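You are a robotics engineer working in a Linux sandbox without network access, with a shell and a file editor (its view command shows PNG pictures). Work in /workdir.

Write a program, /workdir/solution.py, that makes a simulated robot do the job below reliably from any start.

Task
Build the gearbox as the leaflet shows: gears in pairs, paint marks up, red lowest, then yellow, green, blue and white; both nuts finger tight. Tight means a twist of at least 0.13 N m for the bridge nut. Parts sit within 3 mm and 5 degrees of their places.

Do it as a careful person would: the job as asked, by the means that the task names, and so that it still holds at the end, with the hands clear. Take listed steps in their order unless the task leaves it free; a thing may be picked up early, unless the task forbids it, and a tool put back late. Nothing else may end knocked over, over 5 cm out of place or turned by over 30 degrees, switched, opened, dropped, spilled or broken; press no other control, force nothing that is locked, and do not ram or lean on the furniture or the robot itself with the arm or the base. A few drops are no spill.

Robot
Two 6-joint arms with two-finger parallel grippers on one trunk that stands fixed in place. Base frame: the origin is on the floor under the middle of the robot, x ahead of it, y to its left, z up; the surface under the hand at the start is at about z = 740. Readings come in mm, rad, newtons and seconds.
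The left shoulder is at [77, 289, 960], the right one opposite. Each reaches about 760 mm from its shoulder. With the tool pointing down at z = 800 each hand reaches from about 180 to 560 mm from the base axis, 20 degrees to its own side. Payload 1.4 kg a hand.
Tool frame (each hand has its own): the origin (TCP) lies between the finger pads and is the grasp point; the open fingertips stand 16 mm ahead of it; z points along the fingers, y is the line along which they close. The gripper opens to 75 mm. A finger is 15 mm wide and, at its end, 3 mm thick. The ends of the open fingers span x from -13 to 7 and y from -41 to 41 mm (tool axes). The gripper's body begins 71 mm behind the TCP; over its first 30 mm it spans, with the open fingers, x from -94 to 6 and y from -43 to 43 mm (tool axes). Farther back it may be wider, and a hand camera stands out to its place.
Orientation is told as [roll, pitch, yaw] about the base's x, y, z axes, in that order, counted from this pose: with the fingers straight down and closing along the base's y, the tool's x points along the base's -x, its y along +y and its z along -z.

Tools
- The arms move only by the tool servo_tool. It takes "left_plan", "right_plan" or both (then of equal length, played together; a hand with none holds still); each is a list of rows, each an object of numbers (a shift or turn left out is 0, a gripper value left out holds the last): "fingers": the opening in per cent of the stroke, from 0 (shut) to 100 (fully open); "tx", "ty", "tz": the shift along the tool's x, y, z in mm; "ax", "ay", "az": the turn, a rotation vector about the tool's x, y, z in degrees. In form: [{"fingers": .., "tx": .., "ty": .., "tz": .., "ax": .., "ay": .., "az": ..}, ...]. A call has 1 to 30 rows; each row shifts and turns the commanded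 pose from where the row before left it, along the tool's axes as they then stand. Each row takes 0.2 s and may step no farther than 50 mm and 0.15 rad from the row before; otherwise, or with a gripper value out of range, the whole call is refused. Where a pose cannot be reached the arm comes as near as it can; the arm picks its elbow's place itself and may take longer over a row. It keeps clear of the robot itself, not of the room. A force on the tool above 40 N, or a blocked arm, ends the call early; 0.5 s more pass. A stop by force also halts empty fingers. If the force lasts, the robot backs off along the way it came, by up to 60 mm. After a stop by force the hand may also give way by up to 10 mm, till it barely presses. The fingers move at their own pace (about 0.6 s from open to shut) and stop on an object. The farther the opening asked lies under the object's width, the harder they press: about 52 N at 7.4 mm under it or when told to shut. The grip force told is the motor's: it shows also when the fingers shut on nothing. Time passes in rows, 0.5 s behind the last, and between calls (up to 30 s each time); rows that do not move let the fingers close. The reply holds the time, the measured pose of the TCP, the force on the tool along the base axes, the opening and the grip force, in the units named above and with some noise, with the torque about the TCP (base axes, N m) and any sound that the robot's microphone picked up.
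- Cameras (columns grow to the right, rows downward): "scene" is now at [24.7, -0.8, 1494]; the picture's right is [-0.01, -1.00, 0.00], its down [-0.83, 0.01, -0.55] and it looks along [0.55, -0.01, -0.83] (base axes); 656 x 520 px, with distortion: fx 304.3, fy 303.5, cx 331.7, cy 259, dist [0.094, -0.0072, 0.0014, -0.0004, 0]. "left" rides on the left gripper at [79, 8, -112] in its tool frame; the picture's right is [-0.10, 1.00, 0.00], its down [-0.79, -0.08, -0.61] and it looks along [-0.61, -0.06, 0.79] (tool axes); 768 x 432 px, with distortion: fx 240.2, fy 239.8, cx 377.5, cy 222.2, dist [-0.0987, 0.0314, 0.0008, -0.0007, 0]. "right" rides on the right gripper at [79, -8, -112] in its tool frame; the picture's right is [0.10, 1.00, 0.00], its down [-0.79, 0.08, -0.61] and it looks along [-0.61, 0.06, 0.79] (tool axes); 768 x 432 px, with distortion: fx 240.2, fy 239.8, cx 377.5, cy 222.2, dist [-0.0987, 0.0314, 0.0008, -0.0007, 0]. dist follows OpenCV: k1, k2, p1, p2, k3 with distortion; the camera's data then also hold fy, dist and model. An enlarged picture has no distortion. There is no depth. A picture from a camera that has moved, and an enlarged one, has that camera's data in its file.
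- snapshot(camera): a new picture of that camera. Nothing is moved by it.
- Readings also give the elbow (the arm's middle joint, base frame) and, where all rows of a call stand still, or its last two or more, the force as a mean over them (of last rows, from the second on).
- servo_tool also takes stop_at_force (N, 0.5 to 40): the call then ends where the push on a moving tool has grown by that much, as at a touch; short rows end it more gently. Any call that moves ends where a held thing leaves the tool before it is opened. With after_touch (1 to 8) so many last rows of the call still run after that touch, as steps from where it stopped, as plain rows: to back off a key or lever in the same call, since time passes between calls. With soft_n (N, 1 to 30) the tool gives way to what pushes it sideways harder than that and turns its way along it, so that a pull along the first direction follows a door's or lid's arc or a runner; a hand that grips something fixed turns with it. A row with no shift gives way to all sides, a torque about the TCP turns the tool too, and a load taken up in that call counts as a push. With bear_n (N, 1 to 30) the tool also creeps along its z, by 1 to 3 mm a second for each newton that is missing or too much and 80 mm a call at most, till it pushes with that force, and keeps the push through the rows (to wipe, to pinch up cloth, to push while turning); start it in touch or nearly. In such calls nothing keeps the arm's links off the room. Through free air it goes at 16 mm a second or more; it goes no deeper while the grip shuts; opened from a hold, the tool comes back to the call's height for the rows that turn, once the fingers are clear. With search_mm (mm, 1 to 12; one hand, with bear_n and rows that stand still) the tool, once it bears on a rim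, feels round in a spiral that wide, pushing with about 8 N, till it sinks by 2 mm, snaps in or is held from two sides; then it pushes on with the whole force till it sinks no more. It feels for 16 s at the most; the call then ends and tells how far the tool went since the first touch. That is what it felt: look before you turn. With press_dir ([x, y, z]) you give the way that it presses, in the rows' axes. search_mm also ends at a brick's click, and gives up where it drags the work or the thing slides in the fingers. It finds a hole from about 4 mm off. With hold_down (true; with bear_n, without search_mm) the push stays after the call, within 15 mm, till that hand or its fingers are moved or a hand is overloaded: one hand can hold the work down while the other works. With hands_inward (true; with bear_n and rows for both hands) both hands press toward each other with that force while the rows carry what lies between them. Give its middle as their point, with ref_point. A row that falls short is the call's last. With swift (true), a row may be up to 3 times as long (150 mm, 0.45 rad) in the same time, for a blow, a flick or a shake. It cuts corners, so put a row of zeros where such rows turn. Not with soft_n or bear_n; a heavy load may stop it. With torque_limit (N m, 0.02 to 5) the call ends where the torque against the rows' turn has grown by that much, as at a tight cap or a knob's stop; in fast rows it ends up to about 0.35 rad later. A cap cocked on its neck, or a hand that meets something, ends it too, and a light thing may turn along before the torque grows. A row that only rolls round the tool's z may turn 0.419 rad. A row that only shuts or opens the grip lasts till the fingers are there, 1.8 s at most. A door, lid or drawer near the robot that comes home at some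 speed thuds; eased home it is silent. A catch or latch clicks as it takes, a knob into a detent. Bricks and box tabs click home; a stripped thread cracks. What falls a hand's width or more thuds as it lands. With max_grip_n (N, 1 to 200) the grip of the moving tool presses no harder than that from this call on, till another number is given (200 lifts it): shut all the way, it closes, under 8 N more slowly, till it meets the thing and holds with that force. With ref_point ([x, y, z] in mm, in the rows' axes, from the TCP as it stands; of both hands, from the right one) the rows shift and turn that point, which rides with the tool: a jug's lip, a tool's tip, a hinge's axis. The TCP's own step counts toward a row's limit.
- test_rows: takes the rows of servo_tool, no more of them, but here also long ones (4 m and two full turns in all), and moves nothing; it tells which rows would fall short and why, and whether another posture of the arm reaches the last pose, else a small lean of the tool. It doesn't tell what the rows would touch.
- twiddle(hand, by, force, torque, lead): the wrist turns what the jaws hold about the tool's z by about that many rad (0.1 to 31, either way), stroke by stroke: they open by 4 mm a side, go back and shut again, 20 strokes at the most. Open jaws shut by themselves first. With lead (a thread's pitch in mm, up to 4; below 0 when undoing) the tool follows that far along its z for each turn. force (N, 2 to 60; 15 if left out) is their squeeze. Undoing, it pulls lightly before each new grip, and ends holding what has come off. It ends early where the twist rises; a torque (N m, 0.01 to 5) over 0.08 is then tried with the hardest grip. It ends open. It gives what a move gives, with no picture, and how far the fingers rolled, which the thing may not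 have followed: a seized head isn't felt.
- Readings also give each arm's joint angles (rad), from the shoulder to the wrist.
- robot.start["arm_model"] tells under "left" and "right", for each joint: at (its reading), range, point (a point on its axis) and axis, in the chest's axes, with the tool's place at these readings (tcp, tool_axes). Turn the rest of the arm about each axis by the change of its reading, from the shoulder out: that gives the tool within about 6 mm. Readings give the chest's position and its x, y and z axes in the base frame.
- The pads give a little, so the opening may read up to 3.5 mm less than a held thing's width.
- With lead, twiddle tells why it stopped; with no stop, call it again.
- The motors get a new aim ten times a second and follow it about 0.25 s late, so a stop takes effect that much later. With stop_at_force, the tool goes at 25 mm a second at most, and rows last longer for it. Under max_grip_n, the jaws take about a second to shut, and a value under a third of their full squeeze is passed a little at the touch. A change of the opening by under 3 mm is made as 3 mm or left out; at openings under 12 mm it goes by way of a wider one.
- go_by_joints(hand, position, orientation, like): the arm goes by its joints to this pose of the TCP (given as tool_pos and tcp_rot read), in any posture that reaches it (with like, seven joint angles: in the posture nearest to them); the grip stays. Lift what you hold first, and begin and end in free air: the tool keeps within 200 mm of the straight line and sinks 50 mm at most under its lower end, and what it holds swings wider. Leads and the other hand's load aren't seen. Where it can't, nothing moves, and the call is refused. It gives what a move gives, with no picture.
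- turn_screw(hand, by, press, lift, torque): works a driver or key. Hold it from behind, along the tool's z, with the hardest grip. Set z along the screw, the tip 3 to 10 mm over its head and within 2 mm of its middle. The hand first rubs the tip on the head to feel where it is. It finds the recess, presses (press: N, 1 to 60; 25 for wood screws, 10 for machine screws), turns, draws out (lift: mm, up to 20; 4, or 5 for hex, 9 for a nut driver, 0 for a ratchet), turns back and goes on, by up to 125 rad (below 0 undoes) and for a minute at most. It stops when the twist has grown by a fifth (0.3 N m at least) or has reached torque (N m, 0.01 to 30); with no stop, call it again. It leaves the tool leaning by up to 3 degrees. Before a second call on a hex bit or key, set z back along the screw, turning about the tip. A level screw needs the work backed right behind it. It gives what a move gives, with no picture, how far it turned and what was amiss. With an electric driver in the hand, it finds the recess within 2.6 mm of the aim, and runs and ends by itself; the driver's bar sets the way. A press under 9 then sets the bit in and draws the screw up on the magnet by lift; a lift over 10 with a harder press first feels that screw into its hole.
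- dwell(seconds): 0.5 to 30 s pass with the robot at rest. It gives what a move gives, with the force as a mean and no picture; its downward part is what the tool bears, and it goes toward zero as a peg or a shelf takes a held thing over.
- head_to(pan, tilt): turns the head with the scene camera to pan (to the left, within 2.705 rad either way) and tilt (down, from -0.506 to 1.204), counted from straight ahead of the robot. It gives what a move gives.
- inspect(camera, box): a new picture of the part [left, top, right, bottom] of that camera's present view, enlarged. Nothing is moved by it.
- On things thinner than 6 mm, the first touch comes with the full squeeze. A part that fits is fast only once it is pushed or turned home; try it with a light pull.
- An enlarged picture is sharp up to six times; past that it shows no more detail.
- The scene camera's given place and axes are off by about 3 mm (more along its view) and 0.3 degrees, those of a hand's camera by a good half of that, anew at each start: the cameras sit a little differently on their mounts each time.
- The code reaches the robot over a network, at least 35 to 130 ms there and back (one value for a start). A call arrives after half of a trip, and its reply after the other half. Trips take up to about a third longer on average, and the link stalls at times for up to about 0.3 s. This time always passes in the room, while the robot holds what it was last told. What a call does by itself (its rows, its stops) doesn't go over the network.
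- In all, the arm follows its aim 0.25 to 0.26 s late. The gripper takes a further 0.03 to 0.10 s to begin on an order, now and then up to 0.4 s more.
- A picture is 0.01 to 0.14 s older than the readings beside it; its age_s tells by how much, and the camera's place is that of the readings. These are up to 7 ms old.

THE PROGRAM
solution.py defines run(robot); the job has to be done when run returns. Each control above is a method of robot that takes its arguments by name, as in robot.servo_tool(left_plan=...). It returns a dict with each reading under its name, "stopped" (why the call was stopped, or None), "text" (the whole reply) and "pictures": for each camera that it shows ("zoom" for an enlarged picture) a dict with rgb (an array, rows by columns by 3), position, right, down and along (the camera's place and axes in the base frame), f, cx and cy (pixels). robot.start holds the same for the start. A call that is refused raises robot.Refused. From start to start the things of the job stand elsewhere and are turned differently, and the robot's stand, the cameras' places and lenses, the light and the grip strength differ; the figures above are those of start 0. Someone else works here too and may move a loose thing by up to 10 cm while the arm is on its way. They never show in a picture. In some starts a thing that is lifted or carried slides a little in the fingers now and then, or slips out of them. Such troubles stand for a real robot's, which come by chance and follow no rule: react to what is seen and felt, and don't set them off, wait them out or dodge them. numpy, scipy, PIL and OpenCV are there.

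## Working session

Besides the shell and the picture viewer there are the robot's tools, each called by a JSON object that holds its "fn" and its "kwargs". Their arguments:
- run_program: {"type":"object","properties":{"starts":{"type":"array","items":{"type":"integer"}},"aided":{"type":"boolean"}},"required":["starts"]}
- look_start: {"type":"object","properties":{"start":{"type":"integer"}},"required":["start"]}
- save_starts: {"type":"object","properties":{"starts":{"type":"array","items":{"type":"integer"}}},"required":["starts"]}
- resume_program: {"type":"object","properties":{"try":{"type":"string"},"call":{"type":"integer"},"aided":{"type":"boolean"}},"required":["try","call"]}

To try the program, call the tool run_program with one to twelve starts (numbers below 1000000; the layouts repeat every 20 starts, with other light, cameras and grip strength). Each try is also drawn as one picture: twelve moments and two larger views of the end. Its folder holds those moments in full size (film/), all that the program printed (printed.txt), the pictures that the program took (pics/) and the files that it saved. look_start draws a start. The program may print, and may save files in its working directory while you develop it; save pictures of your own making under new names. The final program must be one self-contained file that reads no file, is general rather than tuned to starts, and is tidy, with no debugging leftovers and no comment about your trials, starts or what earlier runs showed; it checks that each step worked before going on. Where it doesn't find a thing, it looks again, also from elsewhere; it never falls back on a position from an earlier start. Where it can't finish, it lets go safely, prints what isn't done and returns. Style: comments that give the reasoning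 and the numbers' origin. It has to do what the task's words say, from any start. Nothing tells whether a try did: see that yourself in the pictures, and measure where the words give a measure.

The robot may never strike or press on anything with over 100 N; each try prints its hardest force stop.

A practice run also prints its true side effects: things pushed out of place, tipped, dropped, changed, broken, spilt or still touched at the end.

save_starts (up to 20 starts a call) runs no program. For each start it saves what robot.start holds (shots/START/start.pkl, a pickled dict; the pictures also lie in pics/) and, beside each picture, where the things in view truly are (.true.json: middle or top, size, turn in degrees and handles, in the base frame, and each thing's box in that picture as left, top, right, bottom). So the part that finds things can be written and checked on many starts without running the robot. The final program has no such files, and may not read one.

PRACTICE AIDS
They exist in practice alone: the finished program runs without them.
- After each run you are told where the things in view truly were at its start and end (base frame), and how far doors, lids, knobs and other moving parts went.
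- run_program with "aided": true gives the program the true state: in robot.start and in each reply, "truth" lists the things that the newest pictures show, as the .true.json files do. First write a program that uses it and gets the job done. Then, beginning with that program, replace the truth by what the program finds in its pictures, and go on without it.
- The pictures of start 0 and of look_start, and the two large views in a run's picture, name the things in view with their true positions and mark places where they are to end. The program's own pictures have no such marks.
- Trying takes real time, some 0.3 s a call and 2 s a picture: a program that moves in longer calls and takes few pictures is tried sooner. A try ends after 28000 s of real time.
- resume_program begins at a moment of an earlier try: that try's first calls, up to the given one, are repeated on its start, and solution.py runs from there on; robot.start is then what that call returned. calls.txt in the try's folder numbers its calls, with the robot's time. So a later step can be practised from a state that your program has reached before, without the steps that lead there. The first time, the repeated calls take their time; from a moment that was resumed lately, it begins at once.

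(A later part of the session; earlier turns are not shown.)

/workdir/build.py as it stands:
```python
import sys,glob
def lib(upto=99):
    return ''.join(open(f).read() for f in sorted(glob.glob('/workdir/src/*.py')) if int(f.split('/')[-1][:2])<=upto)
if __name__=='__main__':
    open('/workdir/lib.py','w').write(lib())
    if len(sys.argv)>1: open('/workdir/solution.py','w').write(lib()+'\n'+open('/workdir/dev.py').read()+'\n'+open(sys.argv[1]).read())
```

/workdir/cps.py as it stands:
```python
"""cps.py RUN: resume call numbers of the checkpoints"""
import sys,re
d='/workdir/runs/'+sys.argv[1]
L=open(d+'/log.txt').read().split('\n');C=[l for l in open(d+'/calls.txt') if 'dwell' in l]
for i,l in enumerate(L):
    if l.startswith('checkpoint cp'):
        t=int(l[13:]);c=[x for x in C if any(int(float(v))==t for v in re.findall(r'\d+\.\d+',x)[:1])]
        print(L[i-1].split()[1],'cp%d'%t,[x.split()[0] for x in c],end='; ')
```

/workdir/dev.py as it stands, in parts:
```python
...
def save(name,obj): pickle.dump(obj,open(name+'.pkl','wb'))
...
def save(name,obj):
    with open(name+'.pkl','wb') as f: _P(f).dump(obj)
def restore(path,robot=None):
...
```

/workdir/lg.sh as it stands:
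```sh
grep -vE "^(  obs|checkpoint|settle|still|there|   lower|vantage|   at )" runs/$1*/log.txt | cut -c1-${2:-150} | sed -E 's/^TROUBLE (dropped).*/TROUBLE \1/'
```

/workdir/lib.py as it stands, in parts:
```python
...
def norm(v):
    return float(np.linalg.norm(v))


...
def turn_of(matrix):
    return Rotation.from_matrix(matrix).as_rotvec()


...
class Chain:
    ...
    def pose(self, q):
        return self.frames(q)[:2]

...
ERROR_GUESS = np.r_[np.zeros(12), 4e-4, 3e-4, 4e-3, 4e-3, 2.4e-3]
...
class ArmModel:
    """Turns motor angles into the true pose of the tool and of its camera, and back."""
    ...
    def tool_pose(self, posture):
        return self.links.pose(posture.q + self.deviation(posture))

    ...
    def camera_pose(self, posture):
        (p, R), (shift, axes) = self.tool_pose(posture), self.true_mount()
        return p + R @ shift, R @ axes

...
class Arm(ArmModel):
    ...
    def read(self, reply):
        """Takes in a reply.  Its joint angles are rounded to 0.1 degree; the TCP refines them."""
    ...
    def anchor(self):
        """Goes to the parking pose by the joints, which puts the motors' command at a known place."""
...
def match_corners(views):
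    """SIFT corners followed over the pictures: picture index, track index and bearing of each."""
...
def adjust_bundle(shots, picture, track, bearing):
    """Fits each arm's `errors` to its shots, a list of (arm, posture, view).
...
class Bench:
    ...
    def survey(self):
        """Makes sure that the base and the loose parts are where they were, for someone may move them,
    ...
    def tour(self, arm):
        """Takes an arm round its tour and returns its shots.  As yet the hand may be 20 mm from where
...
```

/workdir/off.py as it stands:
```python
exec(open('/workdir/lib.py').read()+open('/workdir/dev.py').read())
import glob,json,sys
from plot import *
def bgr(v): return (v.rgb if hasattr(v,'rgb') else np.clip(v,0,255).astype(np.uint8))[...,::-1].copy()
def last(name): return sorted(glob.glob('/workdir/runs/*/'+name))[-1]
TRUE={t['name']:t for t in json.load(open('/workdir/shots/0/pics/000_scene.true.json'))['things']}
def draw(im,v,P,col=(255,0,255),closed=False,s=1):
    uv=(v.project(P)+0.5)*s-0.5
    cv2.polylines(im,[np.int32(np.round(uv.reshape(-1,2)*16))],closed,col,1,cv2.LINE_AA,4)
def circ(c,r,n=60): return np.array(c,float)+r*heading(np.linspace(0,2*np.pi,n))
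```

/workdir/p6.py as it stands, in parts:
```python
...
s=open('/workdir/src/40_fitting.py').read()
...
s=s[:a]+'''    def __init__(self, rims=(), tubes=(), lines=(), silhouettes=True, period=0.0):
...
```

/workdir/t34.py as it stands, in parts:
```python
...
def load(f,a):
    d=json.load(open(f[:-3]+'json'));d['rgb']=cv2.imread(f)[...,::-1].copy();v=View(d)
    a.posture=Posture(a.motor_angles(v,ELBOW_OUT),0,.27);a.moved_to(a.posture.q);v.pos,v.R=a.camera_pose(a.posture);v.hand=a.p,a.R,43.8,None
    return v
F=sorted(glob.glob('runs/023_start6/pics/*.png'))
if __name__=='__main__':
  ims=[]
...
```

```bash
cd /workdir; for s in 101 103 104 105 106 111; do echo "## $s"; awk '/^== 1 /{exit} 1' runs/057_start$s/log.txt | grep -vE "^(  obs|checkpoint|there|   |held|line_up|plan|vantage)" | grep -vE "gear [0-9]" | cut -c1-220; done
```

```text
## 101
== 0 thin shaft 1
gone thin shaft
gone thick shaft
gone thin collar
gone thick collar
gone red bright gear
gone red dark gear
gone yellow bright gear
gone yellow dark gear
gone green bright gear
gone green dark gear
gone blue bright gear
gone blue dark gear
gone white bright gear
gone white dark gear
gone thin sleeve
gone thick sleeve
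gone bridge
gone nut by the thin shaft
gone nut by the thick shaft
base found [478.47 -50.67 781.98] -0.34023885804540444
still moving [0.51 0.   0.24]
still moving [1.18 0.04 0.55]
level [ 0.12 -0.7  -0.47] [[-0.41  1.1  -1.36 -0.65  0.61  0.21 -0.37  0.61  0.26]
 [-0.95  0.55 -0.77 -0.11  0.58  0.15 -0.12  0.68 -0.01]
 [ 0.22  0.12  0.44  0.27 -1.03 -0.39 -0.07  0.99 -0.55]]
seated [ 0.78 -0.21 -0.93] [ 0.04  0.1  -0.34]
## 103
== 0 thin shaft 1
gone thin shaft
gone thick shaft
gone thin collar
gone thick collar
gone red bright gear
gone red dark gear
gone yellow bright gear
gone yellow dark gear
gone green bright gear
gone green dark gear
gone blue bright gear
gone blue dark gear
gone white bright gear
gone white dark gear
gone thin sleeve
gone thick sleeve
gone bridge
gone nut by the thin shaft
gone nut by the thick shaft
base found [477.03 -57.16 781.98] 0.3227415215826407
level [ 0.21 -1.16  0.18] [[-0.1   0.53 -0.5  -0.32  0.37  0.05 -1.24  1.01  0.18]
 [-0.95 -0.66 -0.69 -1.03 -0.33  0.97  0.64  1.32  0.74]
 [ 0.06 -0.22  0.08 -0.39 -0.02  0.24  0.83  0.79 -1.37]]
seated [-0.77 -2.78 -1.21] [0.05 0.09 0.32]
## 104
== 0 thin shaft 1
gone thin shaft
gone thick shaft
gone thin collar
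gone thick collar
gone red bright gear
gone red dark gear
gone yellow bright gear
gone yellow dark gear
gone green bright gear
gone green dark gear
gone blue bright gear
gone blue dark gear
gone white bright gear
gone white dark gear
gone thin sleeve
gone thick sleeve
gone bridge
gone nut by the thin shaft
gone nut by the thick shaft
base found [480.64 -55.03 782.01] 0.006729187677102982
still moving [1.81 0.6  0.27]
still moving [0.88 0.12 0.08]
level [-0.26  1.17 -0.12] [[-0.32  1.72 -2.83 -1.3   2.19 -0.53 -1.81  1.17  0.78  0.94]
 [-2.89 -0.17 -2.32 -1.75 -1.03  2.97  1.96  3.09  0.17 -0.03]
 [-0.78  1.74 -0.5   0.79 -1.66  1.84  0.77  0.93 -1.52 -1.61]]
still moving [ 0.6  -0.43  0.39]
still moving [ 0.65 -0.73  0.19]
seated [ 1.36 -1.01 -0.64] [-0.55  0.58  0.01]
## 105
== 0 thin shaft 1
gone thin shaft
gone thick shaft
gone thin collar
gone thick collar
gone red bright gear
gone red dark gear
gone yellow bright gear
gone yellow dark gear
gone green bright gear
gone green dark gear
gone blue bright gear
gone blue dark gear
gone white bright gear
gone white dark gear
gone thin sleeve
gone thick sleeve
gone bridge
gone nut by the thin shaft
gone nut by the thick shaft
base found [475.82 -52.26 781.98] 0.30346259582106766
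still moving [0.98 0.02 0.47]
level [0.12 0.23 0.44] [[-0.06  0.2   0.26 -0.29 -0.11  0.31  0.29 -0.49  0.42 -0.52]
 [ 1.49  1.05  0.79  0.89  2.47 -0.75 -0.5  -1.19 -1.72 -2.56]
 [-0.08  0.57  0.05  0.26 -0.73  0.33 -0.1   0.13 -0.24 -0.2 ]]
seated [-0.06 -2.65 -0.14] [-0.12  0.28  0.3 ]
## 106
== 0 thin shaft 1
gone thin shaft
gone thick shaft
gone thin collar
gone thick collar
gone red bright gear
gone red dark gear
gone yellow bright gear
gone yellow dark gear
gone green bright gear
gone green dark gear
gone blue bright gear
gone blue dark gear
gone white bright gear
gone white dark gear
gone thin sleeve
gone thick sleeve
gone bridge
gone nut by the thin shaft
gone nut by the thick shaft
base found [474.58 -53.93 782.  ] -0.03424917677080563
still moving [-0.7   0.69 -0.35]
still moving [ 1.36 -0.2   0.72]
level [-0.23  0.55 -0.09] [[-0.2   0.46 -0.69 -0.72  0.69 -0.01 -0.1   0.2   0.3   0.07]
 [-0.44  0.32 -0.4  -0.17  0.8   0.35 -0.18  0.38 -0.18 -0.48]
 [-0.02  0.94 -0.07  0.3  -1.09  0.52 -0.01  0.2  -0.36 -0.41]]
seated [ 1.2   0.21 -0.74] [-0.19  0.2  -0.03]
## 111
== 0 thin shaft 1
gone thin shaft
gone thick shaft
gone thin collar
gone thick collar
gone red bright gear
gone red dark gear
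gone yellow bright gear
gone yellow dark gear
gone green bright gear
gone green dark gear
gone blue bright gear
gone blue dark gear
gone white bright gear
gone white dark gear
gone thin sleeve
gone thick sleeve
gone bridge
gone nut by the thin shaft
gone nut by the thick shaft
base found [476.75 -51.78 782.02] -0.1082492480875161
level [-0.09  0.65 -0.03] [[-0.14  0.99 -0.56 -0.25  0.41 -0.28 -1.43  0.38  0.39  0.49]
 [-0.09  0.14  0.15  0.19  0.78  0.31  0.34 -0.39 -0.55 -0.87]
 [-0.08  0.65 -0.23  0.29 -0.8   0.83  0.34  0.16 -0.92 -0.25]]
seated [ 1.74 -0.86  0.2 ] [-0.15  0.35 -0.11]
```

```bash
cd /workdir; bash lg.sh 057_start104 130 | awk '/^== 0 /{p=1} p' | grep -vE "^(gone|   |held|line_up|plan)" | grep -vE "^(red|yellow|green|blue|white).*gear [0-9]" | head -70; grep -E "^(red|yellow|green|blue|white).*gear [0-9]" runs/057_start104/log.txt
```

```text
== 0 thin shaft 1
base found [480.64 -55.03 782.01] 0.006729187677102982
level [-0.26  1.17 -0.12] [[-0.32  1.72 -2.83 -1.3   2.19 -0.53 -1.81  1.17  0.78  0.94]
 [-2.89 -0.17 -2.32 -1.75 -1.03  2.97  1.96  3.09  0.17 -0.03]
 [-0.78  1.74 -0.5   0.79 -1.66  1.84  0.77  0.93 -1.52 -1.61]]
seated [ 1.36 -1.01 -0.64] [-0.55  0.58  0.01]
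== 1 thick shaft 92
seated [ 1.75  1.71 -0.35] [-0.49  0.64  0.01]
== 2 thin collar 96
seated [-2.18  0.45 -0.3 ] [-0.15  0.12  0.01]
== 3 thick collar 100
seated [-0.9  -0.27 -0.36] [0.1  0.07 0.01]
== 4 red bright gear 102
seated [-0.8  -1.42 -0.87] [-0.08  0.31  0.01]
== 5 red dark gear 108
seated [-1.51 -0.33 -0.33] [-0.09  0.04  0.01]
== 6 yellow bright gear 115
seated [-1.63 -0.16 -0.48] [-0.21  0.13  0.01]
== 7 yellow dark gear 121
TROUBLE the yellow dark gear does not go onto its shaft [(array([272.57, 454.24, 996.63]), 39.6), (array([500.07, -40.35, 968.98])
== 7 yellow dark gear 128
locate 1 yellow dark gear [ 456.  505. -388. -306.] (0.0, 0.0) 0.30 None None
locate 2 yellow dark gear [ 488.  562. -388. -334.] (0.0, 0.0) 0.77 [ 516.89 -357.26  764.36] tilt 1
seated [-2.33 -1.5  -0.81] [-0.1   0.02  0.01]
== 8 green bright gear 148
closed 0.0 30.0
TROUBLE the fingers did not get hold of the green bright gear [(array([584.17, 151.35, 782.92]), 0.0), (array([ 279.42, -433.5 ,  
== 8 green bright gear 149
locate 3 green bright gear [570. 610. 130. 170.] (0.0, 0.0) 0.55 [588.29 149.07 761.38] tilt 1
closed 0.0 30.0
TROUBLE the fingers did not get hold of the green bright gear [(array([586.94, 150.95, 783.48]), 0.0), (array([ 280.3 , -433.19,  
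== 8 green bright gear 157
locate 4 green bright gear [541. 631. 116. 186.] (0.0, 0.0) 0.56 [593.27 148.31 762.81] tilt 2
seated [-0.32 -1.   -0.87] [-0.11  0.47  0.01]
== 9 green dark gear 168
seated [-0.34 -0.02 -0.05] [-0.1   0.1   0.01]
== 10 blue bright gear 174
closed 0.0 30.0
TROUBLE the fingers did not get hold of the blue bright gear [(array([487.31, 161.84, 784.75]), 0.0), (array([ 278.35, -433.26,  9
== 10 blue bright gear 176
locate 5 blue bright gear [438. 526. 123. 196.] (0.0, 0.0) 0.62 [494.13 159.11 763.46] tilt 1
seated [ 0.56 -0.64 -0.61] [-0.1   0.43  0.01]
== 11 blue dark gear 193
seated [-1.63  0.31 -0.31] [-0.17  0.65  0.01]
== 12 white bright gear 200
seated [ 0.99 -0.03  0.09] [-0.46  0.61  0.01]
== 13 white dark gear 207
seated [-0.31  0.28  0.03] [-0.11  0.74  0.01]
== 14 thin sleeve 211
seated [-1.16  0.78  0.59] [-0.33  0.87  0.01]
== 15 thick sleeve 215
seated [-1.74  0.45  0.63] [0.17 0.38 0.01]
== 16 bridge 220
closed 0.0 44
TROUBLE the fingers did not get hold of the bridge [(array([273.77, 455.83, 997.96]), 40.3), (array([611.78, -30.51, 775.63]), 0.0
== 16 bridge 225
TROUBLE the right arm was stopped: stopped in row 6 (right hand): the force on the tool passed its limit at 40 N (the readings are
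== 16 bridge 225
TROUBLE the right arm was stopped: stopped in row 6 (right hand): the force on the tool passed its limit at 40 N (the readings are
== 16 bridge 225
TROUBLE the right arm was stopped: stopped in row 6 (right hand): the force on the tool passed its limit at 40 N (the readings are
== 16 bridge 225
TROUBLE the right arm was stopped: stopped in row 5 (right hand): the force on the tool passed its limit at 40 N (the readings are
== 16 bridge 225
TROUBLE the right arm was stopped: stopped in row 7 (right hand): the force on the tool passed its limit at 40 N (the readings are
red bright gear 0.45 [-4.1   0.69  2.08] [-0.07 -0.02  0.  ]
yellow bright gear 0.41 [-3.36  2.95  2.73] [-0.05  0.03  0.  ]
green bright gear 0.42 [-4.68 -0.68  1.8 ] [-0.03 -0.07 -0.  ]
blue bright gear 0.39 [-4.73  0.28  2.01] [-0.06 -0.03  0.  ]
red bright gear 0.45 [-5.07  1.85  4.86] [-0.15  0.29  0.  ]
yellow bright gear 0.81 [-2.86  4.31  4.52] [-0.05  0.12  0.  ]
green bright gear 0.44 [-7.41  2.6   6.54] [ 0.07  0.28 -0.  ]
blue bright gear 0.60 [-5.91  2.96  5.84] [0.15 0.16 0.  ]
white bright gear 0.70 [-2.55  3.5   1.9 ] [ 0.   -0.03 -0.  ]
green dark gear 0.77 [-4.05  8.68  2.77] [ 0.05 -0.03  0.  ]
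white dark gear 0.92 [-4.34  8.33  3.07] [ 0.07 -0.1   0.  ]
red dark gear 0.42 [-2.6   7.58  2.  ] [-0.02 -0.03  0.  ]
yellow dark gear 0.51 [-2.69  4.95  1.72] [-0.15 -0.11 -0.  ]
green dark gear 0.48 [-4.33  7.68  5.2 ] [ 0.    0.15 -0.  ]
blue dark gear 0.33 [-2.52  4.52 -0.7 ] [-0.03  0.06  0.  ]
white dark gear 0.88 [-5.66  6.88  6.23] [-0.14  0.1   0.  ]
```

```bash
cd /workdir; python3 - <<'E'
import cv2,glob,numpy as np
fs=sorted(glob.glob('runs/057_start104/pics/*_zoom.png'))
sh=[cv2.imread(f).shape for f in fs[:45]];print([(f[-12:-9],s[:2]) for f,s in zip(fs,sh)][:45:4])
ims=[cv2.resize(cv2.imread(f),(384,216),interpolation=cv2.INTER_AREA) for f in fs[8:36]]
cv2.imwrite('pics/m.png',np.vstack([np.hstack(ims[i:i+4]) for i in range(0,28,4)]))
E
ls runs/057_start104/pics | head -50 | tr '\n' ' '
```

```text
[('006', (521, 656)), ('012', (521, 656)), ('019', (435, 768)), ('033', (435, 768)), ('047', (435, 768)), ('062', (435, 768)), ('079', (435, 768)), ('094', (435, 768)), ('108', (435, 768)), ('125', (435, 768)), ('131', (435, 768)), ('135', (435, 768))]
000_left.json 000_left.png 000_right.json 000_right.png 000_scene.json 000_scene.png 005_scene.json 005_scene.png 006_zoom.json 006_zoom.png 007_zoom.json 007_zoom.png 009_scene.json 009_scene.png 010_zoom.json 010_zoom.png 011_zoom.json 011_zoom.png 012_zoom.json 012_zoom.png 013_zoom.json 013_zoom.png 014_zoom.json 014_zoom.png 015_zoom.json 015_zoom.png 019_zoom.json 019_zoom.png 022_zoom.json 022_zoom.png 026_zoom.json 026_zoom.png 029_zoom.json 029_zoom.png 033_zoom.json 033_zoom.png 037_zoom.json 037_zoom.png 040_zoom.json 040_zoom.png 044_zoom.json 044_zoom.png 047_zoom.json 047_zoom.png 051_zoom.json 051_zoom.png 055_zoom.json 055_zoom.png 058_zoom.json 058_zoom.png 
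```

View /workdir/pics/m.png

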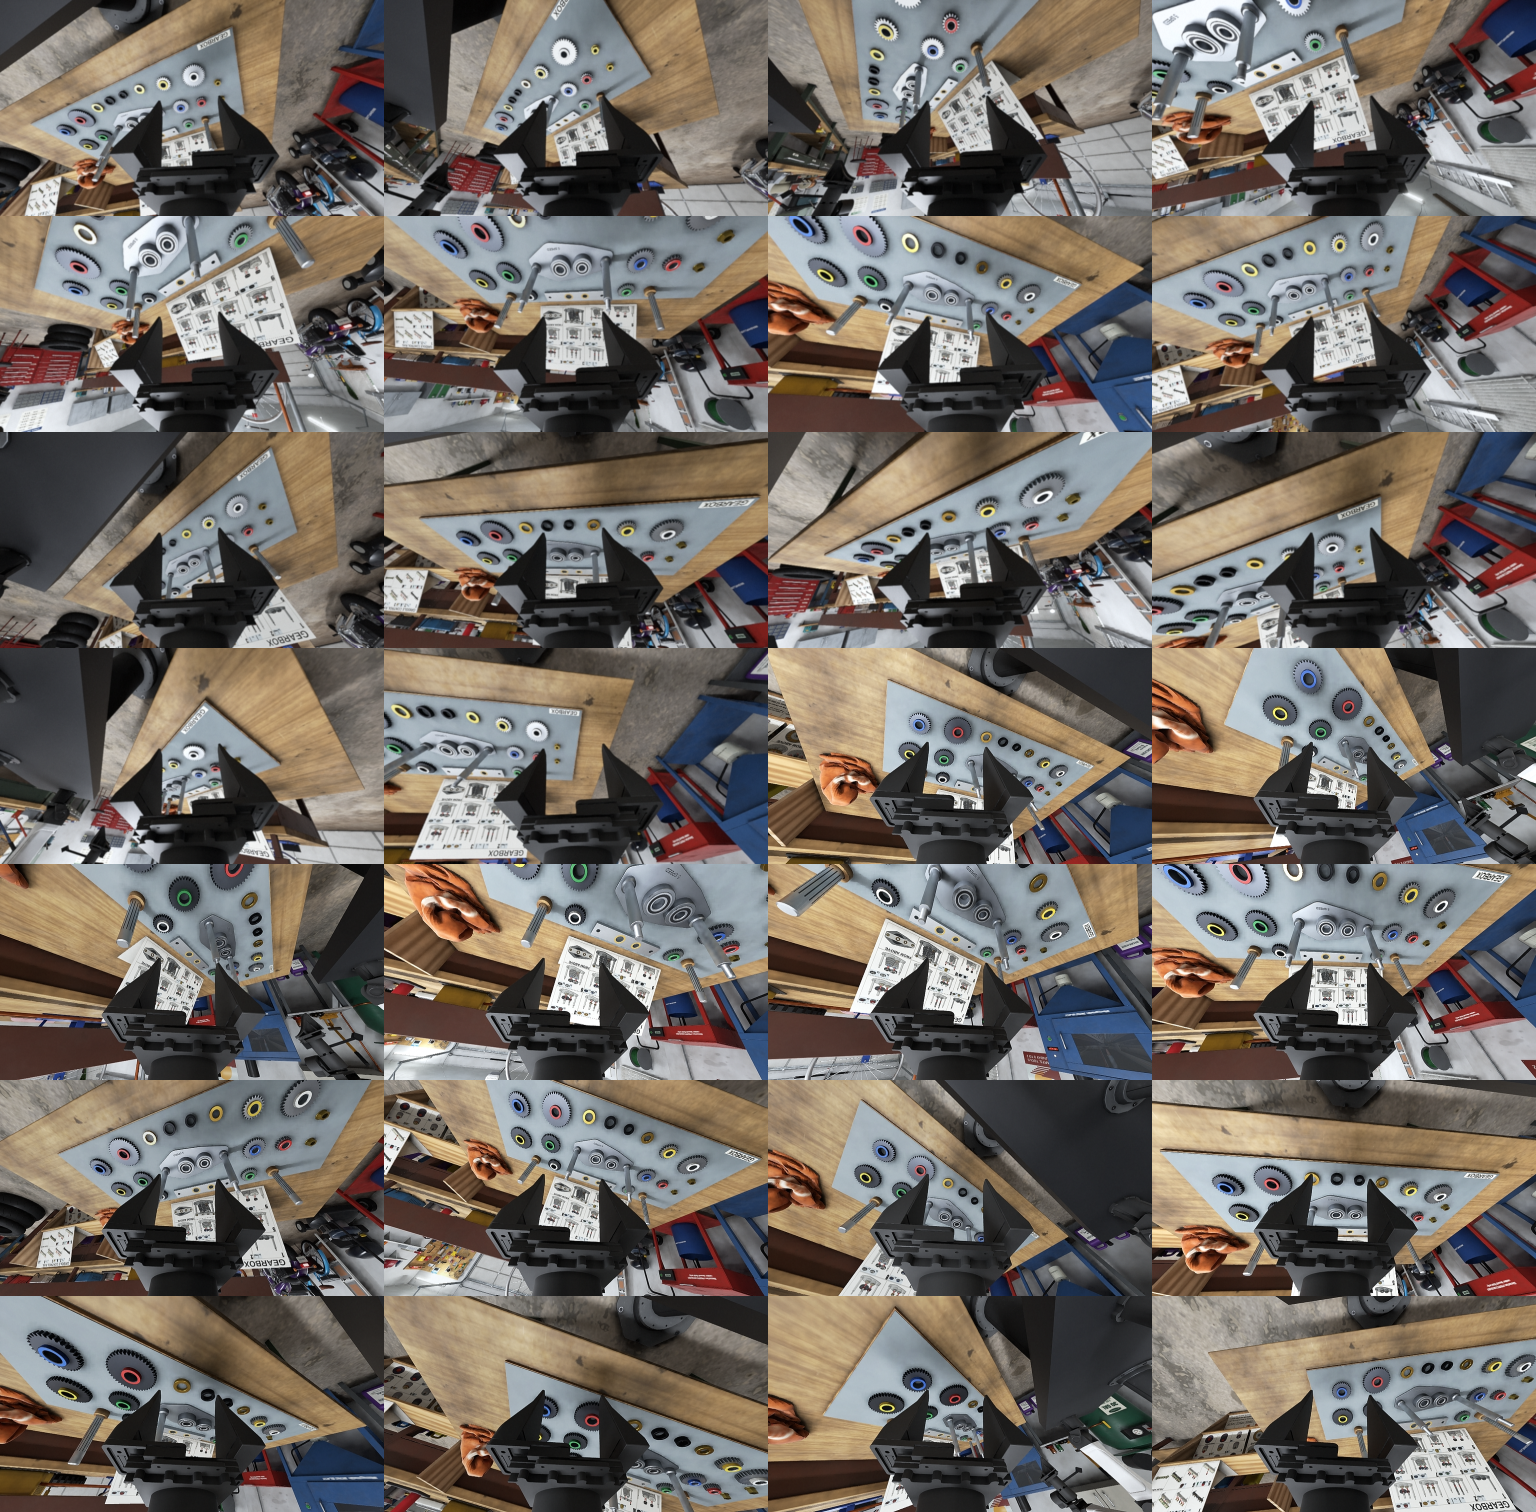

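```bash
cd /workdir; cat > e36.py <<'E'
def run(robot):
    self=Bench(robot);robot.dwell(seconds=0.5)
    self.arms = [Arm(self.robot, name) for name in ("left", "right")]
    for arm in self.arms: arm.anchor()
    self.survey()
    shots = [shot for arm in self.arms for shot in self.tour(arm)]
    save('shots',(self,shots))
E
python3 build.py e36.py; cat > t58.py <<'E'
exec(open('off.py').read())
for d in sorted(glob.glob('runs/057_*'))+sorted(glob.glob('runs/054_*')):
    cps=sorted(glob.glob(d+'/cp*.pkl'),key=lambda f:int(f.split('cp')[-1][:-4]))
    if len(cps)<2: continue
    b=restore(cps[1])
    for a in b.arms:
        e=a.errors;print(d[5:],a.name[0],np.degrees(e[:6]).round(1),e[6:9].round(1),np.degrees(e[9:12]).round(2),(e[12:]*1e3).round(2))
E
python3 t58.py
```

```text
057_start101 l [ 0.4  0.1 -0.3 -2.7  1.9 -2.2] [ 1.2 -1.7  0.6] [0.19 0.11 0.04] [0.65 0.32 5.05 8.29 2.49]
057_start101 r [ 0.3  0.2 -0.2 -2.8  0.4  3.7] [-1.1 -0.2 -2.9] [-0.02 -0.12  0.01] [0.41 0.3  4.91 7.89 2.23]
057_start103 l [-1.2 -0.1 -0.2 -2.  -0.4  1.6] [ 1.8  0.7 -0. ] [-0.03  0.13 -0.02] [0.57 0.32 5.4  8.76 2.7 ]
057_start103 r [ 1.2 -0.7  0.3 -5.1  0.6 -0.5] [-0.6 -0.3 -1.5] [-0.11 -0.06  0.01] [0.43 0.27 4.51 9.11 2.62]
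057_start104 l [ 3.7  0.1  0.4 -2.2  2.2  0.5] [ 1.3  2.1 -2.2] [ 0.32  0.27 -0.04] [0.69 0.3  4.72 8.87 2.1 ]
057_start104 r [-3.3  0.6  0.8  5.  -1.1  0.9] [ 2.  -0.4 -3.4] [-0.19  0.05  0.01] [0.26 0.41 9.37 8.87 3.02]
057_start105 l [-1.1  0.5 -0.3  1.2 -1.1  0.6] [ 0.9 -0.4 -1.1] [-0.04  0.07  0.01] [0.58 0.34 8.4  9.68 2.76]
057_start105 r [ 1.   0.1  0.4 -1.6  0.4 -1.6] [-1.  -0.2 -2.1] [0.01 0.19 0.  ] [0.74 0.31 4.6  7.93 2.23]
057_start106 l [-0.3  0.6  0.2  1.3  1.1  1.8] [-1.5  0.4 -0.1] [ 0.17 -0.18 -0.01] [0.31 0.29 6.8  9.37 2.48]
057_start106 r [ 1.3  0.1 -0.1 -0.1  2.1  1.2] [ 3.2 -0.1 -2.8] [-0.    0.19  0.  ] [0.75 0.33 5.2  7.99 2.28]
057_start111 l [-0.9  0.   0.3  1.6  0.3  1.3] [ 2.6  0.4 -4. ] [ 0.1   0.03 -0.01] [0.62 0.31 7.53 9.38 2.8 ]
057_start111 r [ 1.1  0.2  0.  -0.4  0.6  1.3] [-0.6 -1.6 -1.3] [-0.2  -0.2   0.04] [0.51 0.3  6.32 8.25 2.21]
054_start60 l [ 0.7  0.6  0.1 -2.2  0.1 -1.3] [-1.4  1.4  1.6] [ 0.04 -0.14 -0.03] [0.56 0.3  5.92 8.94 2.43]
054_start60 r [-0.6  0.4  0.2 -0.9  0.   0.8] [ 0.7 -2.1 -2.1] [-0.05  0.23  0.05] [0.62 0.33 5.97 8.7  2.63]
054_start72 l [ 2.   0.2  0.1 -2.9 -0.1 -2.2] [-0.2 -0.5 -2.2] [0.02 0.16 0.02] [0.72 0.27 5.22 8.69 2.24]
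054_start72 r [-1.8  0.5  0.5  1.5 -0.   2. ] [-1.7 -0.   0.4] [-0.12  0.11  0.01] [0.6  0.32 7.31 9.29 2.44]
054_start73 l [-1.2  0.6  0.   0.2  1.4  1.9] [ 1.1 -0.  -2.2] [-0.22 -0.07 -0.  ] [0.61 0.32 7.41 8.28 2.51]
054_start73 r [ 1.6  0.6 -0.2 -3.5  0.7  4. ] [-2.7 -0.3 -1.1] [0.08 0.26 0.02] [0.58 0.29 4.78 8.12 2.31]
054_start75 l [ 0.8  0.4  0.  -0.6 -1.5 -3.8] [ 0.7  0.4 -2.4] [ 0.08  0.11 -0.  ] [0.73 0.29 5.91 8.92 2.43]
054_start75 r [-1.8  0.4  0.6  2.4 -1.1  4.2] [ 0.1 -0.5 -2.9] [ 0.11 -0.12  0.02] [0.56 0.33 8.81 9.1  2.57]
054_start76 l [ 0.3 -0.   0.8  2.1  1.   0.4] [ 0.7 -0.9 -1.4] [0.02 0.17 0.02] [0.59 0.25 7.52 8.67 2.76]
054_start76 r [ 0.   0.5 -0.3  2.9  0.1  1.3] [-0.5 -0.9 -0.3] [0.09 0.25 0.02] [0.47 0.31 9.23 9.53 2.67]
054_start77 l [ 1.5  0.2 -0.  -4.  -0.1  1.1] [ 2.5 -1.3 -1.2] [0.05 0.45 0.03] [0.81 0.28 5.38 8.74 2.34]
054_start77 r [-1.7  0.6  0.1 -0.6 -1.3 -1.2] [ 3.7 -0.3 -4. ] [-0.01 -0.19 -0.  ] [0.57 0.27 5.72 8.49 2.27]
054_start79 l [-1.7  0.7  0.9  2.   1.4  4.4] [ 1.8  0.8 -2.4] [-0.05  0.01 -0.02] [0.59 0.35 8.37 8.69 2.59]
054_start79 r [ 0.9  0.3  0.5 -1.9 -3.3 -0.7] [-0.8 -1.9 -2.1] [-0.02  0.4   0.04] [0.99 0.34 4.9  8.89 2.42]
```

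{"fn": "resume_program", "kwargs": {"try": "057_start104", "call": 0}}

```text
refused: call: 1 to 886 in that try
```

{"fn": "save_starts", "kwargs": {"starts": [104]}}

```text
shots/104: start.pkl, pics/000_scene.true.json, pics/000_right.true.json, pics/000_left.true.json
```

```bash
cd /workdir; cat > e36.py <<'E'
def run(robot):
    robot.start=pickle.load(open('/workdir/shots/104/start.pkl','rb'))
    self=Bench(robot)
    self.arms = [Arm(self.robot, name) for name in ("left", "right")]
    for arm in self.arms: arm.anchor()
    self.survey()
    shots = [shot for arm in self.arms for shot in self.tour(arm)]
    save('shots',(self,shots))
E
python3 build.py e36.py; python3 - <<'E'
import pickle,numpy as np,glob
np.set_printoptions(precision=3,suppress=True,linewidth=170)
for s in (104,0,1):
    st=pickle.load(open(f'/workdir/shots/{s}/start.pkl','rb'))
    for h in ('left','right'):
        m=st['arm_model'][h];print(s,h,np.array(m['point'])[[0,1,3]].ravel(),np.array(m['axis'])[0],st['chest position'],np.array(st['chest axes'])[0])
E
```

```text
104 left [ 60.  300.  -40.9  77.4 309.9   0.   96.7 320.9 263.1] [ 0.  0. -1.] [0.0, -0.1, 959.9] [ 1. -0.  0.]
104 right [  60.  -300.   -40.9   77.8 -290.8    0.   114.2 -272.   260.8] [0. 0. 1.] [0.0, -0.1, 959.9] [ 1. -0.  0.]
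0 left [ 60.  300.  -40.9  76.9 289.3   0.  144.1 247.1 251.8] [ 0.  0. -1.] [0.0, 0.0, 960.0] [ 1. -0.  0.]
0 right [  60.  -300.   -40.9   77.5 -290.3    0.   124.2 -264.7  258.6] [0. 0. 1.] [0.0, 0.0, 960.0] [ 1. -0.  0.]
1 left [ 60.  300.  -40.9  77.3 310.    0.  100.  323.1 262.7] [ 0.  0. -1.] [0.1, 0.0, 959.8] [ 1. -0.  0.]
1 right [  60.  -300.   -40.9   77.7 -290.8    0.   115.3 -271.3  260.6] [0. 0. 1.] [0.1, 0.0, 959.8] [ 1. -0.  0.]
```

{"fn": "resume_program", "kwargs": {"try": "057_start104", "call": 1}}

```text
start 104: the program ran to its end; ended at 146 s after 102 calls; force stops 0; side effects: none; picture: runs/059_start104/film.png
truly, at the start (base frame, mm): thin gear shaft middle [590.0, 225.0, 829.0], turned -90.0 degrees; small thrust collar middle [360.0, 65.0, 756.0], turned -90.0 degrees; red marked bright gear middle [495.0, 240.0, 761.0], turned -90.0 degrees; yellow marked bright gear middle [375.0, 150.0, 761.0], turned -90.0 degrees; green marked bright gear middle [585.0, 150.0, 761.0], turned -90.0 degrees; blue marked bright gear middle [485.0, 160.0, 761.0], turned -90.0 degrees; white marked bright gear middle [390.0, 250.0, 761.0], turned -90.0 degrees; small shaft sleeve middle [355.0, 0.0, 758.0], turned -90.0 degrees; thick gear shaft middle [590.0, -295.0, 829.0], turned -90.0 degrees; large thrust collar middle [360.0, -125.0, 756.0], turned -90.0 degrees; red marked dark gear middle [375.0, -225.0, 761.0], turned -90.0 degrees; yellow marked dark gear middle [510.0, -355.0, 761.0], turned -90.0 degrees; green marked dark gear middle [490.0, -235.0, 761.0], turned -90.0 degrees; blue marked dark gear middle [395.0, -345.0, 761.0], turned -90.0 degrees; white marked dark gear middle [587.0, -210.0, 761.0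], turned -90.0 degrees; large shaft sleeve middle [355.0, -60.0, 758.0], turned -90.0 degrees
truly, at the end (base frame, mm): thin gear shaft middle [590.0, 225.0, 829.0], turned -90.0 degrees; small thrust collar middle [360.0, 65.0, 756.0], turned -90.0 degrees; red marked bright gear middle [495.0, 240.0, 761.0], turned -90.0 degrees; yellow marked bright gear middle [375.0, 150.0, 761.0], turned -90.0 degrees; green marked bright gear middle [585.0, 150.0, 761.0], turned -90.0 degrees; blue marked bright gear middle [485.0, 160.0, 761.0], turned -90.0 degrees; white marked bright gear middle [390.0, 250.0, 761.0], turned -90.0 degrees; small shaft sleeve middle [355.0, 0.0, 758.0], turned -90.0 degrees; thick gear shaft middle [590.0, -295.0, 829.0], turned -90.0 degrees; large thrust collar middle [360.0, -125.0, 756.0], turned -90.0 degrees; red marked dark gear middle [375.0, -225.0, 761.0], turned -90.0 degrees; yellow marked dark gear middle [510.0, -355.0, 761.0], turned -90.0 degrees; green marked dark gear middle [490.0, -235.0, 761.0], turned -90.0 degrees; blue marked dark gear middle [395.0, -345.0, 761.0], turned -90.0 degrees; white marked dark gear middle [587.0, -210.0, 761.0], turned -90.0 degrees; large shaft sleeve middle [355.0, -60.0, 758.0], turned -90.0 degrees
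```

```bash
cd /workdir; cat > t59.py <<'E'
exec(open('off.py').read())
import resource
b,shots=restore('runs/059_start104/shots.pkl')
t=time.time();M=match_corners([v for _,_,v in shots]);print(len(M[0]),M[1].max(),time.time()-t,resource.getrusage(0).ru_maxrss/1e3)
pickle.dump(M,open('/tmp/M104.pkl','wb'))
def report():
    for a in b.arms:
        e=a.errors;print(a.name[0],np.degrees(e[:6]).round(2),e[6:9].round(1),np.degrees(e[9:12]).round(2),(e[12:]*1e3).round(2))
for k in range(3):
    print(adjust_bundle(shots,*M),time.time()-t,resource.getrusage(0).ru_maxrss/1e3);report()
pos,R,corners,sd=adjust_bundle.dev;print(np.degrees(sd[:,:6]),sd[:,6:9])
for i,(a,po,v) in enumerate(shots):
    mp,mR=a.camera_pose(po);tp,_=a.tool_pose(po)
    print(i,(M[0]==i).sum(),pos[i]-mp,np.degrees(turn_of(R[i]@mR.T)),'tcp true-read',tp-a.chain.pose(po.q)[0])
both=np.bincount(M[1],M[0]<14);n=np.bincount(M[1]);sh=(both>0)&(both<n);print('shared',sh.sum(),len(n),np.percentile(np.linalg.norm(corners[sh]-[450,0,800],axis=1),[10,30,50,70,90]))
E
python3 t59.py
```

```text
4032 1094 5.690770387649536 368.872
0.1337324963870976 7.325204372406006 368.872
l [ 3.76  0.12  0.36 -2.2   2.17  0.53] [ 1.3  2.2 -2.3] [ 0.3   0.28 -0.05] [0.72 0.32 4.76 8.75 2.11]
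r [-3.35  0.62  0.74  5.05 -1.03  0.9 ] [ 2.2 -0.1 -3. ] [-0.19  0.04  0.  ] [0.21 0.46 9.97 9.22 3.11]
0.13373241233605565 8.948463201522827 368.872
l [ 3.76  0.12  0.36 -2.2   2.17  0.53] [ 1.3  2.2 -2.3] [ 0.3   0.28 -0.05] [0.72 0.32 4.76 8.75 2.11]
r [-3.35  0.62  0.74  5.05 -1.03  0.9 ] [ 2.2 -0.1 -3. ] [-0.19  0.04  0.  ] [0.21 0.46 9.97 9.22 3.11]
0.13373241233604977 10.578679323196411 368.872
l [ 3.76  0.12  0.36 -2.2   2.17  0.53] [ 1.3  2.2 -2.3] [ 0.3   0.28 -0.05] [0.72 0.32 4.76 8.75 2.11]
r [-3.35  0.62  0.74  5.05 -1.03  0.9 ] [ 2.2 -0.1 -3. ] [-0.19  0.04  0.  ] [0.21 0.46 9.97 9.22 3.11]
[[0.08 0.15 0.17 0.11 0.05 0.18]
 [0.09 0.15 0.16 0.11 0.05 0.18]] [[0.51 0.53 0.62]
 [0.49 0.5  0.62]]
0 263 [-0.02  0.03 -0.05] [-0.01 -0.02 -0.05] tcp true-read [  5.15 -13.4   -4.75]
1 91 [-0.03  0.25 -0.06] [ 0.05  0.03 -0.02] tcp true-read [  6.98 -17.01  -5.29]
2 60 [-0.15  0.05 -0.1 ] [-0.01  0.04  0.1 ] tcp true-read [  3.71 -21.22  -5.  ]
3 176 [ 0.13  0.03 -0.08] [-0.08  0.03  0.04] tcp true-read [  0.14 -25.01  -3.21]
4 30 [0.15 0.11 0.09] [ 0.02 -0.06  0.04] tcp true-read [ -7.25 -23.7   -3.98]
5 275 [-0.16 -0.1  -0.09] [ 0.    0.1  -0.02] tcp true-read [ -8.97 -21.5   -4.43]
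6 145 [ 0.09  0.25 -0.16] [ 0.06 -0.03 -0.06] tcp true-read [ -9.36 -19.81  -6.05]
7 342 [ 0.2   0.05 -0.  ] [-0.08 -0.   -0.01] tcp true-read [ -4.27 -19.97  -3.03]
8 118 [0.04 0.02 0.16] [ 0.   -0.13  0.  ] tcp true-read [ -0.85 -13.75  -5.52]
9 231 [-0.41 -0.07  0.27] [ 0.    0.   -0.04] tcp true-read [ -8.17 -13.64  -5.06]
10 71 [-0.06 -0.3   0.19] [-0.1  -0.    0.01] tcp true-read [ -5.3  -14.23  -1.53]
11 130 [-0.23 -0.08  0.09] [-0.06  0.07 -0.02] tcp true-read [  5.01 -11.3   -2.18]
12 60 [-0.    0.11  0.02] [ 0.04  0.02 -0.01] tcp true-read [ 8.51 -8.15 -4.8 ]
13 69 [ 0.09  0.1  -0.24] [-0.    0.07 -0.05] tcp true-read [ 9.4  -8.47 -4.55]
14 248 [ 0.04  0.05 -0.01] [ 0.02 -0.05  0.01] tcp true-read [-21.6  -16.39  -0.95]
15 92 [-0.02 -0.21 -0.02] [-0.05 -0.01 -0.03] tcp true-read [-25.22 -13.25  -3.75]
16 51 [-0.38 -0.66  0.08] [-0.08  0.05 -0.15] tcp true-read [-24.1  -22.61 -11.61]
17 59 [-0.09  0.14 -0.01] [ 0.09  0.   -0.04] tcp true-read [-20.54 -29.45 -16.98]
18 41 [ 0.04 -0.28  0.11] [-0.1  -0.04  0.02] tcp true-read [-10.61 -33.69 -16.64]
19 159 [-0.44 -0.01 -0.36] [-0.1   0.15  0.08] tcp true-read [ -6.37 -32.86 -13.37]
20 179 [ 0.11 -0.06  0.1 ] [ 0.01 -0.2   0.08] tcp true-read [ -1.84 -32.46  -9.16]
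21 226 [ 0.28  0.14 -0.21] [ 0.05 -0.11 -0.04] tcp true-read [ -9.36 -27.11  -7.72]
22 205 [-0.12 -0.12  0.16] [-0.19 -0.02  0.04] tcp true-read [-12.95 -20.85   1.61]
23 255 [-0.34 -0.59  0.47] [-0.12  0.1   0.15] tcp true-read [ -6.7  -29.3   -5.59]
24 66 [-0.11  0.4   0.01] [0.13 0.04 0.01] tcp true-read [-16.63 -27.59 -10.67]
25 205 [ 0.23  0.65 -0.26] [ 0.2  -0.07 -0.06] tcp true-read [-27.64 -13.36  -2.36]
26 21 [ 0.11  0.01 -0.09] [ 0.01 -0.03 -0.04] tcp true-read [-28.15   1.36  -0.85]
27 164 [ 0.12 -0.09 -0.19] [ 0.16 -0.02 -0.01] tcp true-read [-25.64  -4.92  -0.36]
shared 440 1095 [ 297.22  487.72  682.59 1312.34 1941.76]
```

```bash
cd /workdir; grep -E "^held|^   at|^closed" runs/057_start104/log.txt | cut -c1-110 | awk 'NR%2==1' | head -24; cat > t60.py <<'E'
exec(open('off.py').read())
def extend():
    global ERROR_SPREAD,ERROR_GUESS
    ERROR_SPREAD=np.r_[ERROR_SPREAD,[15.]*3];ERROR_GUESS=np.r_[ERROR_GUESS,0,0,0];ERROR_SPREAD[0]=np.radians(0.5)
    tp=ArmModel.tool_pose;ee=ArmModel.error_effects
    def tool_pose(a,po):
        p,R=tp(a,po);return p+a.errors[17:20],R
    def error_effects(a,po):
        keep=a.errors.copy();a.errors[17:]=0;J=ee(a,po);a.errors=keep
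        return np.hstack([J,np.eye(6,3)])
    ArmModel.tool_pose,ArmModel.error_effects=tool_pose,error_effects
def report(b,shots):
    for a in b.arms:
        e=a.errors;print(a.name[0],np.degrees(e[:6]).round(2),e[6:9].round(1),np.degrees(e[9:12]).round(2),(e[12:17]*1e3).round(2),e[17:])
    pos,R,corners,sd=adjust_bundle.dev;print('sd',np.degrees(sd[0,:6]),sd[0,6:9],sd[0,17:])
    r=np.array([np.r_[pos[i]-a.camera_pose(po)[0],np.degrees(turn_of(R[i]@a.camera_pose(po)[1].T))] for i,(a,po,v) in enumerate(shots)])
    print('rms',np.sqrt((r**2).mean(0)).round(3))
    d=np.array([a.tool_pose(po)[0]-a.chain.pose(po.q)[0] for a,po,v in shots]);print('tcp',d[:14].mean(0),d[:14].std(0),d[14:].mean(0),d[14:].std(0))
if __name__=='__main__':
    b,shots=restore('runs/059_start104/shots.pkl');M=pickle.load(open('/tmp/M104.pkl','rb'))
    print(adjust_bundle(shots,*M));report(b,shots)
    extend()
    for a in b.arms: a.errors=ERROR_GUESS.copy()
    print(adjust_bundle(shots,*M));report(b,shots)
E
python3 t60.py
```

```text
   at err [-0.88  0.21 -2.52] rot [-0.21  0.16  0.04] F [-3.7 -0.6  0.6] gap 32.7
held thin shaft [-0.06  0.05 -0.02] [-0.09  0.02  0.06] gap 16.2
held thick shaft [-0.03 -0.12 -0.09] [ 0.37  1.37 -0.35] gap 21.4
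   at err [-1.12  1.27  0.41] rot [ 0.07 -0.12  0.32] F [-0.1  1.8  2.7] gap 49.5
held thin collar [ 0.01  0.03 -0.06] [-0.25 -0.02  0.1 ] gap 31.4
held thick collar [ 0.36 -0.42 -0.48] [ 0.19  0.73 -0.03] gap 36.6
   at err [-0.6   0.81 -0.86] rot [0.08 0.45 0.13] F [-0.3  0.1  1.4] gap 46.2
held red bright gear [-0.29 -0.04  0.52] [ 0.16  0.18 -0.08] gap 28.7
held red dark gear [ 0.58 -0.39 -0.81] [ 0.23  0.49 -0.07] gap 34.3
   at err [-0.55 -0.96  0.35] rot [-0.11  0.08 -0.02] F [-0.7 -0.2  1.8] gap 45.2
held yellow bright gear [ 0.01 -0.   -0.  ] [-0.28  0.12  0.11] gap 28.7
held yellow dark gear [ 0.68 -0.35 -0.4 ] [ 0.54  0.25 -0.14] gap 34.3
held yellow dark gear [ 0.08 -0.01 -0.13] [ 0.03 -0.03 -0.01] gap 34.3
held yellow dark gear [ 0.04 -0.01 -0.04] [-0.04 -0.38  0.01] gap 34.3
   at err [ 0.27 -0.18  0.93] rot [-0.02 -0.22 -0.2 ] F [ 0.  -0.3  2.1] gap 51.2
held yellow dark gear [ 0.24  0.01 -0.27] [ 0.11  0.18 -0.03] gap 34.3
closed 0.0 30.0
closed 0.0 30.0
held green bright gear [-0.18  0.65  1.19] [ 0.27  0.55 -0.15] gap 28.7
   at err [ 1.   -0.45  1.  ] rot [0.1  0.05 0.02] F [-0.8 -0.9  1.7] gap 51.2
held green dark gear [ 0.11 -0.01 -0.13] [ 0.07  0.02 -0.02] gap 34.0
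closed 0.0 30.0
held blue bright gear [-0.2   0.61  0.91] [ 0.32  0.56 -0.16] gap 28.7
   at err [-0.31  0.05  1.71] rot [-0.03 -0.23  0.08] F [-3.4  1.3  2.5] gap 51.2
0.1337324963870976
l [ 3.76  0.12  0.36 -2.2   2.17  0.53] [ 1.3  2.2 -2.3] [ 0.3   0.28 -0.05] [0.72 0.32 4.76 8.75 2.11] []
r [-3.35  0.62  0.74  5.05 -1.03  0.9 ] [ 2.2 -0.1 -3. ] [-0.19  0.04  0.  ] [0.21 0.46 9.97 9.22 3.11] []
sd [0.08 0.15 0.17 0.11 0.05 0.18] [0.51 0.53 0.62] []
rms [0.19 0.26 0.17 0.09 0.07 0.06]
tcp [ -0.37 -16.51  -4.24] [6.59 5.25 1.26] [-16.95 -21.61  -7.03] [ 8.57 10.52  5.97]
0.13249427115986262
l [ 0.36  0.55  0.25 -2.44  2.16  0.6 ] [ 2.2  1.2 -0.3] [ 0.24  0.3  -0.03] [0.56 0.33 5.3  8.82 2.28] [-19.43   2.06   4.8 ]
r [ 0.15  0.61  0.67  5.17 -1.09  0.95] [ 2.1  0.4 -4.3] [-0.19  0.04 -0.01] [0.2  0.41 8.6  8.55 3.07] [17.67 -0.36 -1.04]
sd [0.29 0.17 0.17 0.12 0.05 0.18] [0.54 0.57 0.76] [4.86 4.75 4.55]
rms [0.17 0.24 0.17 0.08 0.07 0.06]
tcp [-10.93   2.71  -0.97] [1.42 3.56 1.4 ] [-6.13 -4.9  -7.65] [2.34 9.41 5.98]
```

```bash
cd /workdir; awk '/^== 8 /{p=1} /^== 9 /{p=0} p' runs/057_start104/log.txt | grep -vE "^(checkpoint|there|gone|locate)" | cut -c1-150 | head -24; awk '/^== 16 /{p=1} p' runs/057_start104/log.txt | grep -vE "^(checkpoint|there|gone)" | cut -c1-330 | head -9;  python3 cps.py 057_start104
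```

```text
== 8 green bright gear 148
plan left 4.2 lean 0.45 yaws [-0.27 -0.1 ]
  obs 79 0.41 [589.98 149.72 769.82] d [-2.2  -1.62 -1.2 ] [-0.03  0.72  0.01] t 964
   like green bright gear 0.40
   at err [-0.05  0.06  1.19] rot [-0.06 -0.26 -0.08] F [-2.5  0.9  0.7] gap 45.5
closed 0.0 30.0
TROUBLE the fingers did not get hold of the green bright gear [(array([584.17, 151.35, 782.92]), 0.0), (array([ 279.42, -433.5 ,  997.48]), 45.2)] [58
== 8 green bright gear 149
still moving [0.89 0.34 1.59]
plan left 4.2 lean 0.45 yaws [-0.28 -0.1 ]
  obs 80 0.42 [589.6  149.83 769.96] d [ 1.14  0.72 -1.04] [-0.05  0.66  6.66] t 1015
   like green bright gear 0.41
   at err [1.06 0.   0.21] rot [ 0.06 -0.05  0.2 ] F [-1.3  0.6  1.5] gap 45.9
closed 0.0 30.0
TROUBLE the fingers did not get hold of the green bright gear [(array([586.94, 150.95, 783.48]), 0.0), (array([ 280.3 , -433.19,  999.08]), 45.2)] [58
== 8 green bright gear 157
still moving [0.78 0.08 0.49]
plan left 4.2 lean 0.45 yaws [-0.28 -0.1 ]
  obs 81 0.43 [595.98 148.85 769.77] d [ 2.5   0.36 -1.23] [-0.11  0.74 -5.69] t 1076
   like green bright gear 0.42
   at err [ 0.23  0.07 -0.47] rot [ 0.03 -0.11 -0.02] F [-0.6 -0.8  0.6] gap 45.9
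  obs 82 0.59 [593.17 150.03 785.74] d [ 0.92  0.41 -0.71] [ 0.09  2.16 -5.65] t 1086
held green bright gear [-0.18  0.65  1.19] [ 0.27  0.55 -0.15] gap 28.7
vantage [10.  0. 10.]
== 16 bridge 220
plan (np.float64(9.599999999999998), 12.0, <<run_path>.Arm object at 0x7f41ac938550>, 1, 0.8, np.float64(5.551115123125783e-17))
  obs 126 0.40 [613.91 -54.16 762.95] d [ 7.75  0.66 -1.04] [-0.85 -0.03  0.02] t 1614
   like bridge 0.40
   at err [0.51 2.63 7.35] rot [ 0.83 -0.39  0.61] F [-3.7 -1.4  3.2] gap 53.5
closed 0.0 44
TROUBLE the fingers did not get hold of the bridge [(array([273.77, 455.83, 997.96]), 40.3), (array([611.78, -30.51, 775.63]), 0.0)] [613.91 -54.16 762.95]
== 16 bridge 225
still moving [ 1.31  0.67 -0.05]
0 cp1 ['1']; 1 cp314 ['173']; 2 cp368 ['204']; 3 cp431 ['240']; 4 cp484 ['270']; 5 cp540 ['299']; 6 cp599 ['328']; 7 cp670 ['367']; 7 cp807 ['445']; 8 cp951 ['506']; 8 cp973 ['518']; 8 cp1022 ['542']; 9 cp1124 ['589']; 10 cp1187 ['622']; 10 cp1203 ['633']; 11 cp1298 ['675']; 12 cp1364 ['706']; 13 cp1427 ['739']; 14 cp1485 ['770']; 15 cp1544 ['803']; 16 cp1600 ['833']; 16 cp1622 ['845']; 16 cp1632 ['853']; 16 cp1641 ['860']; 16 cp1651 ['867']; 16 cp1660 ['874']; 
```

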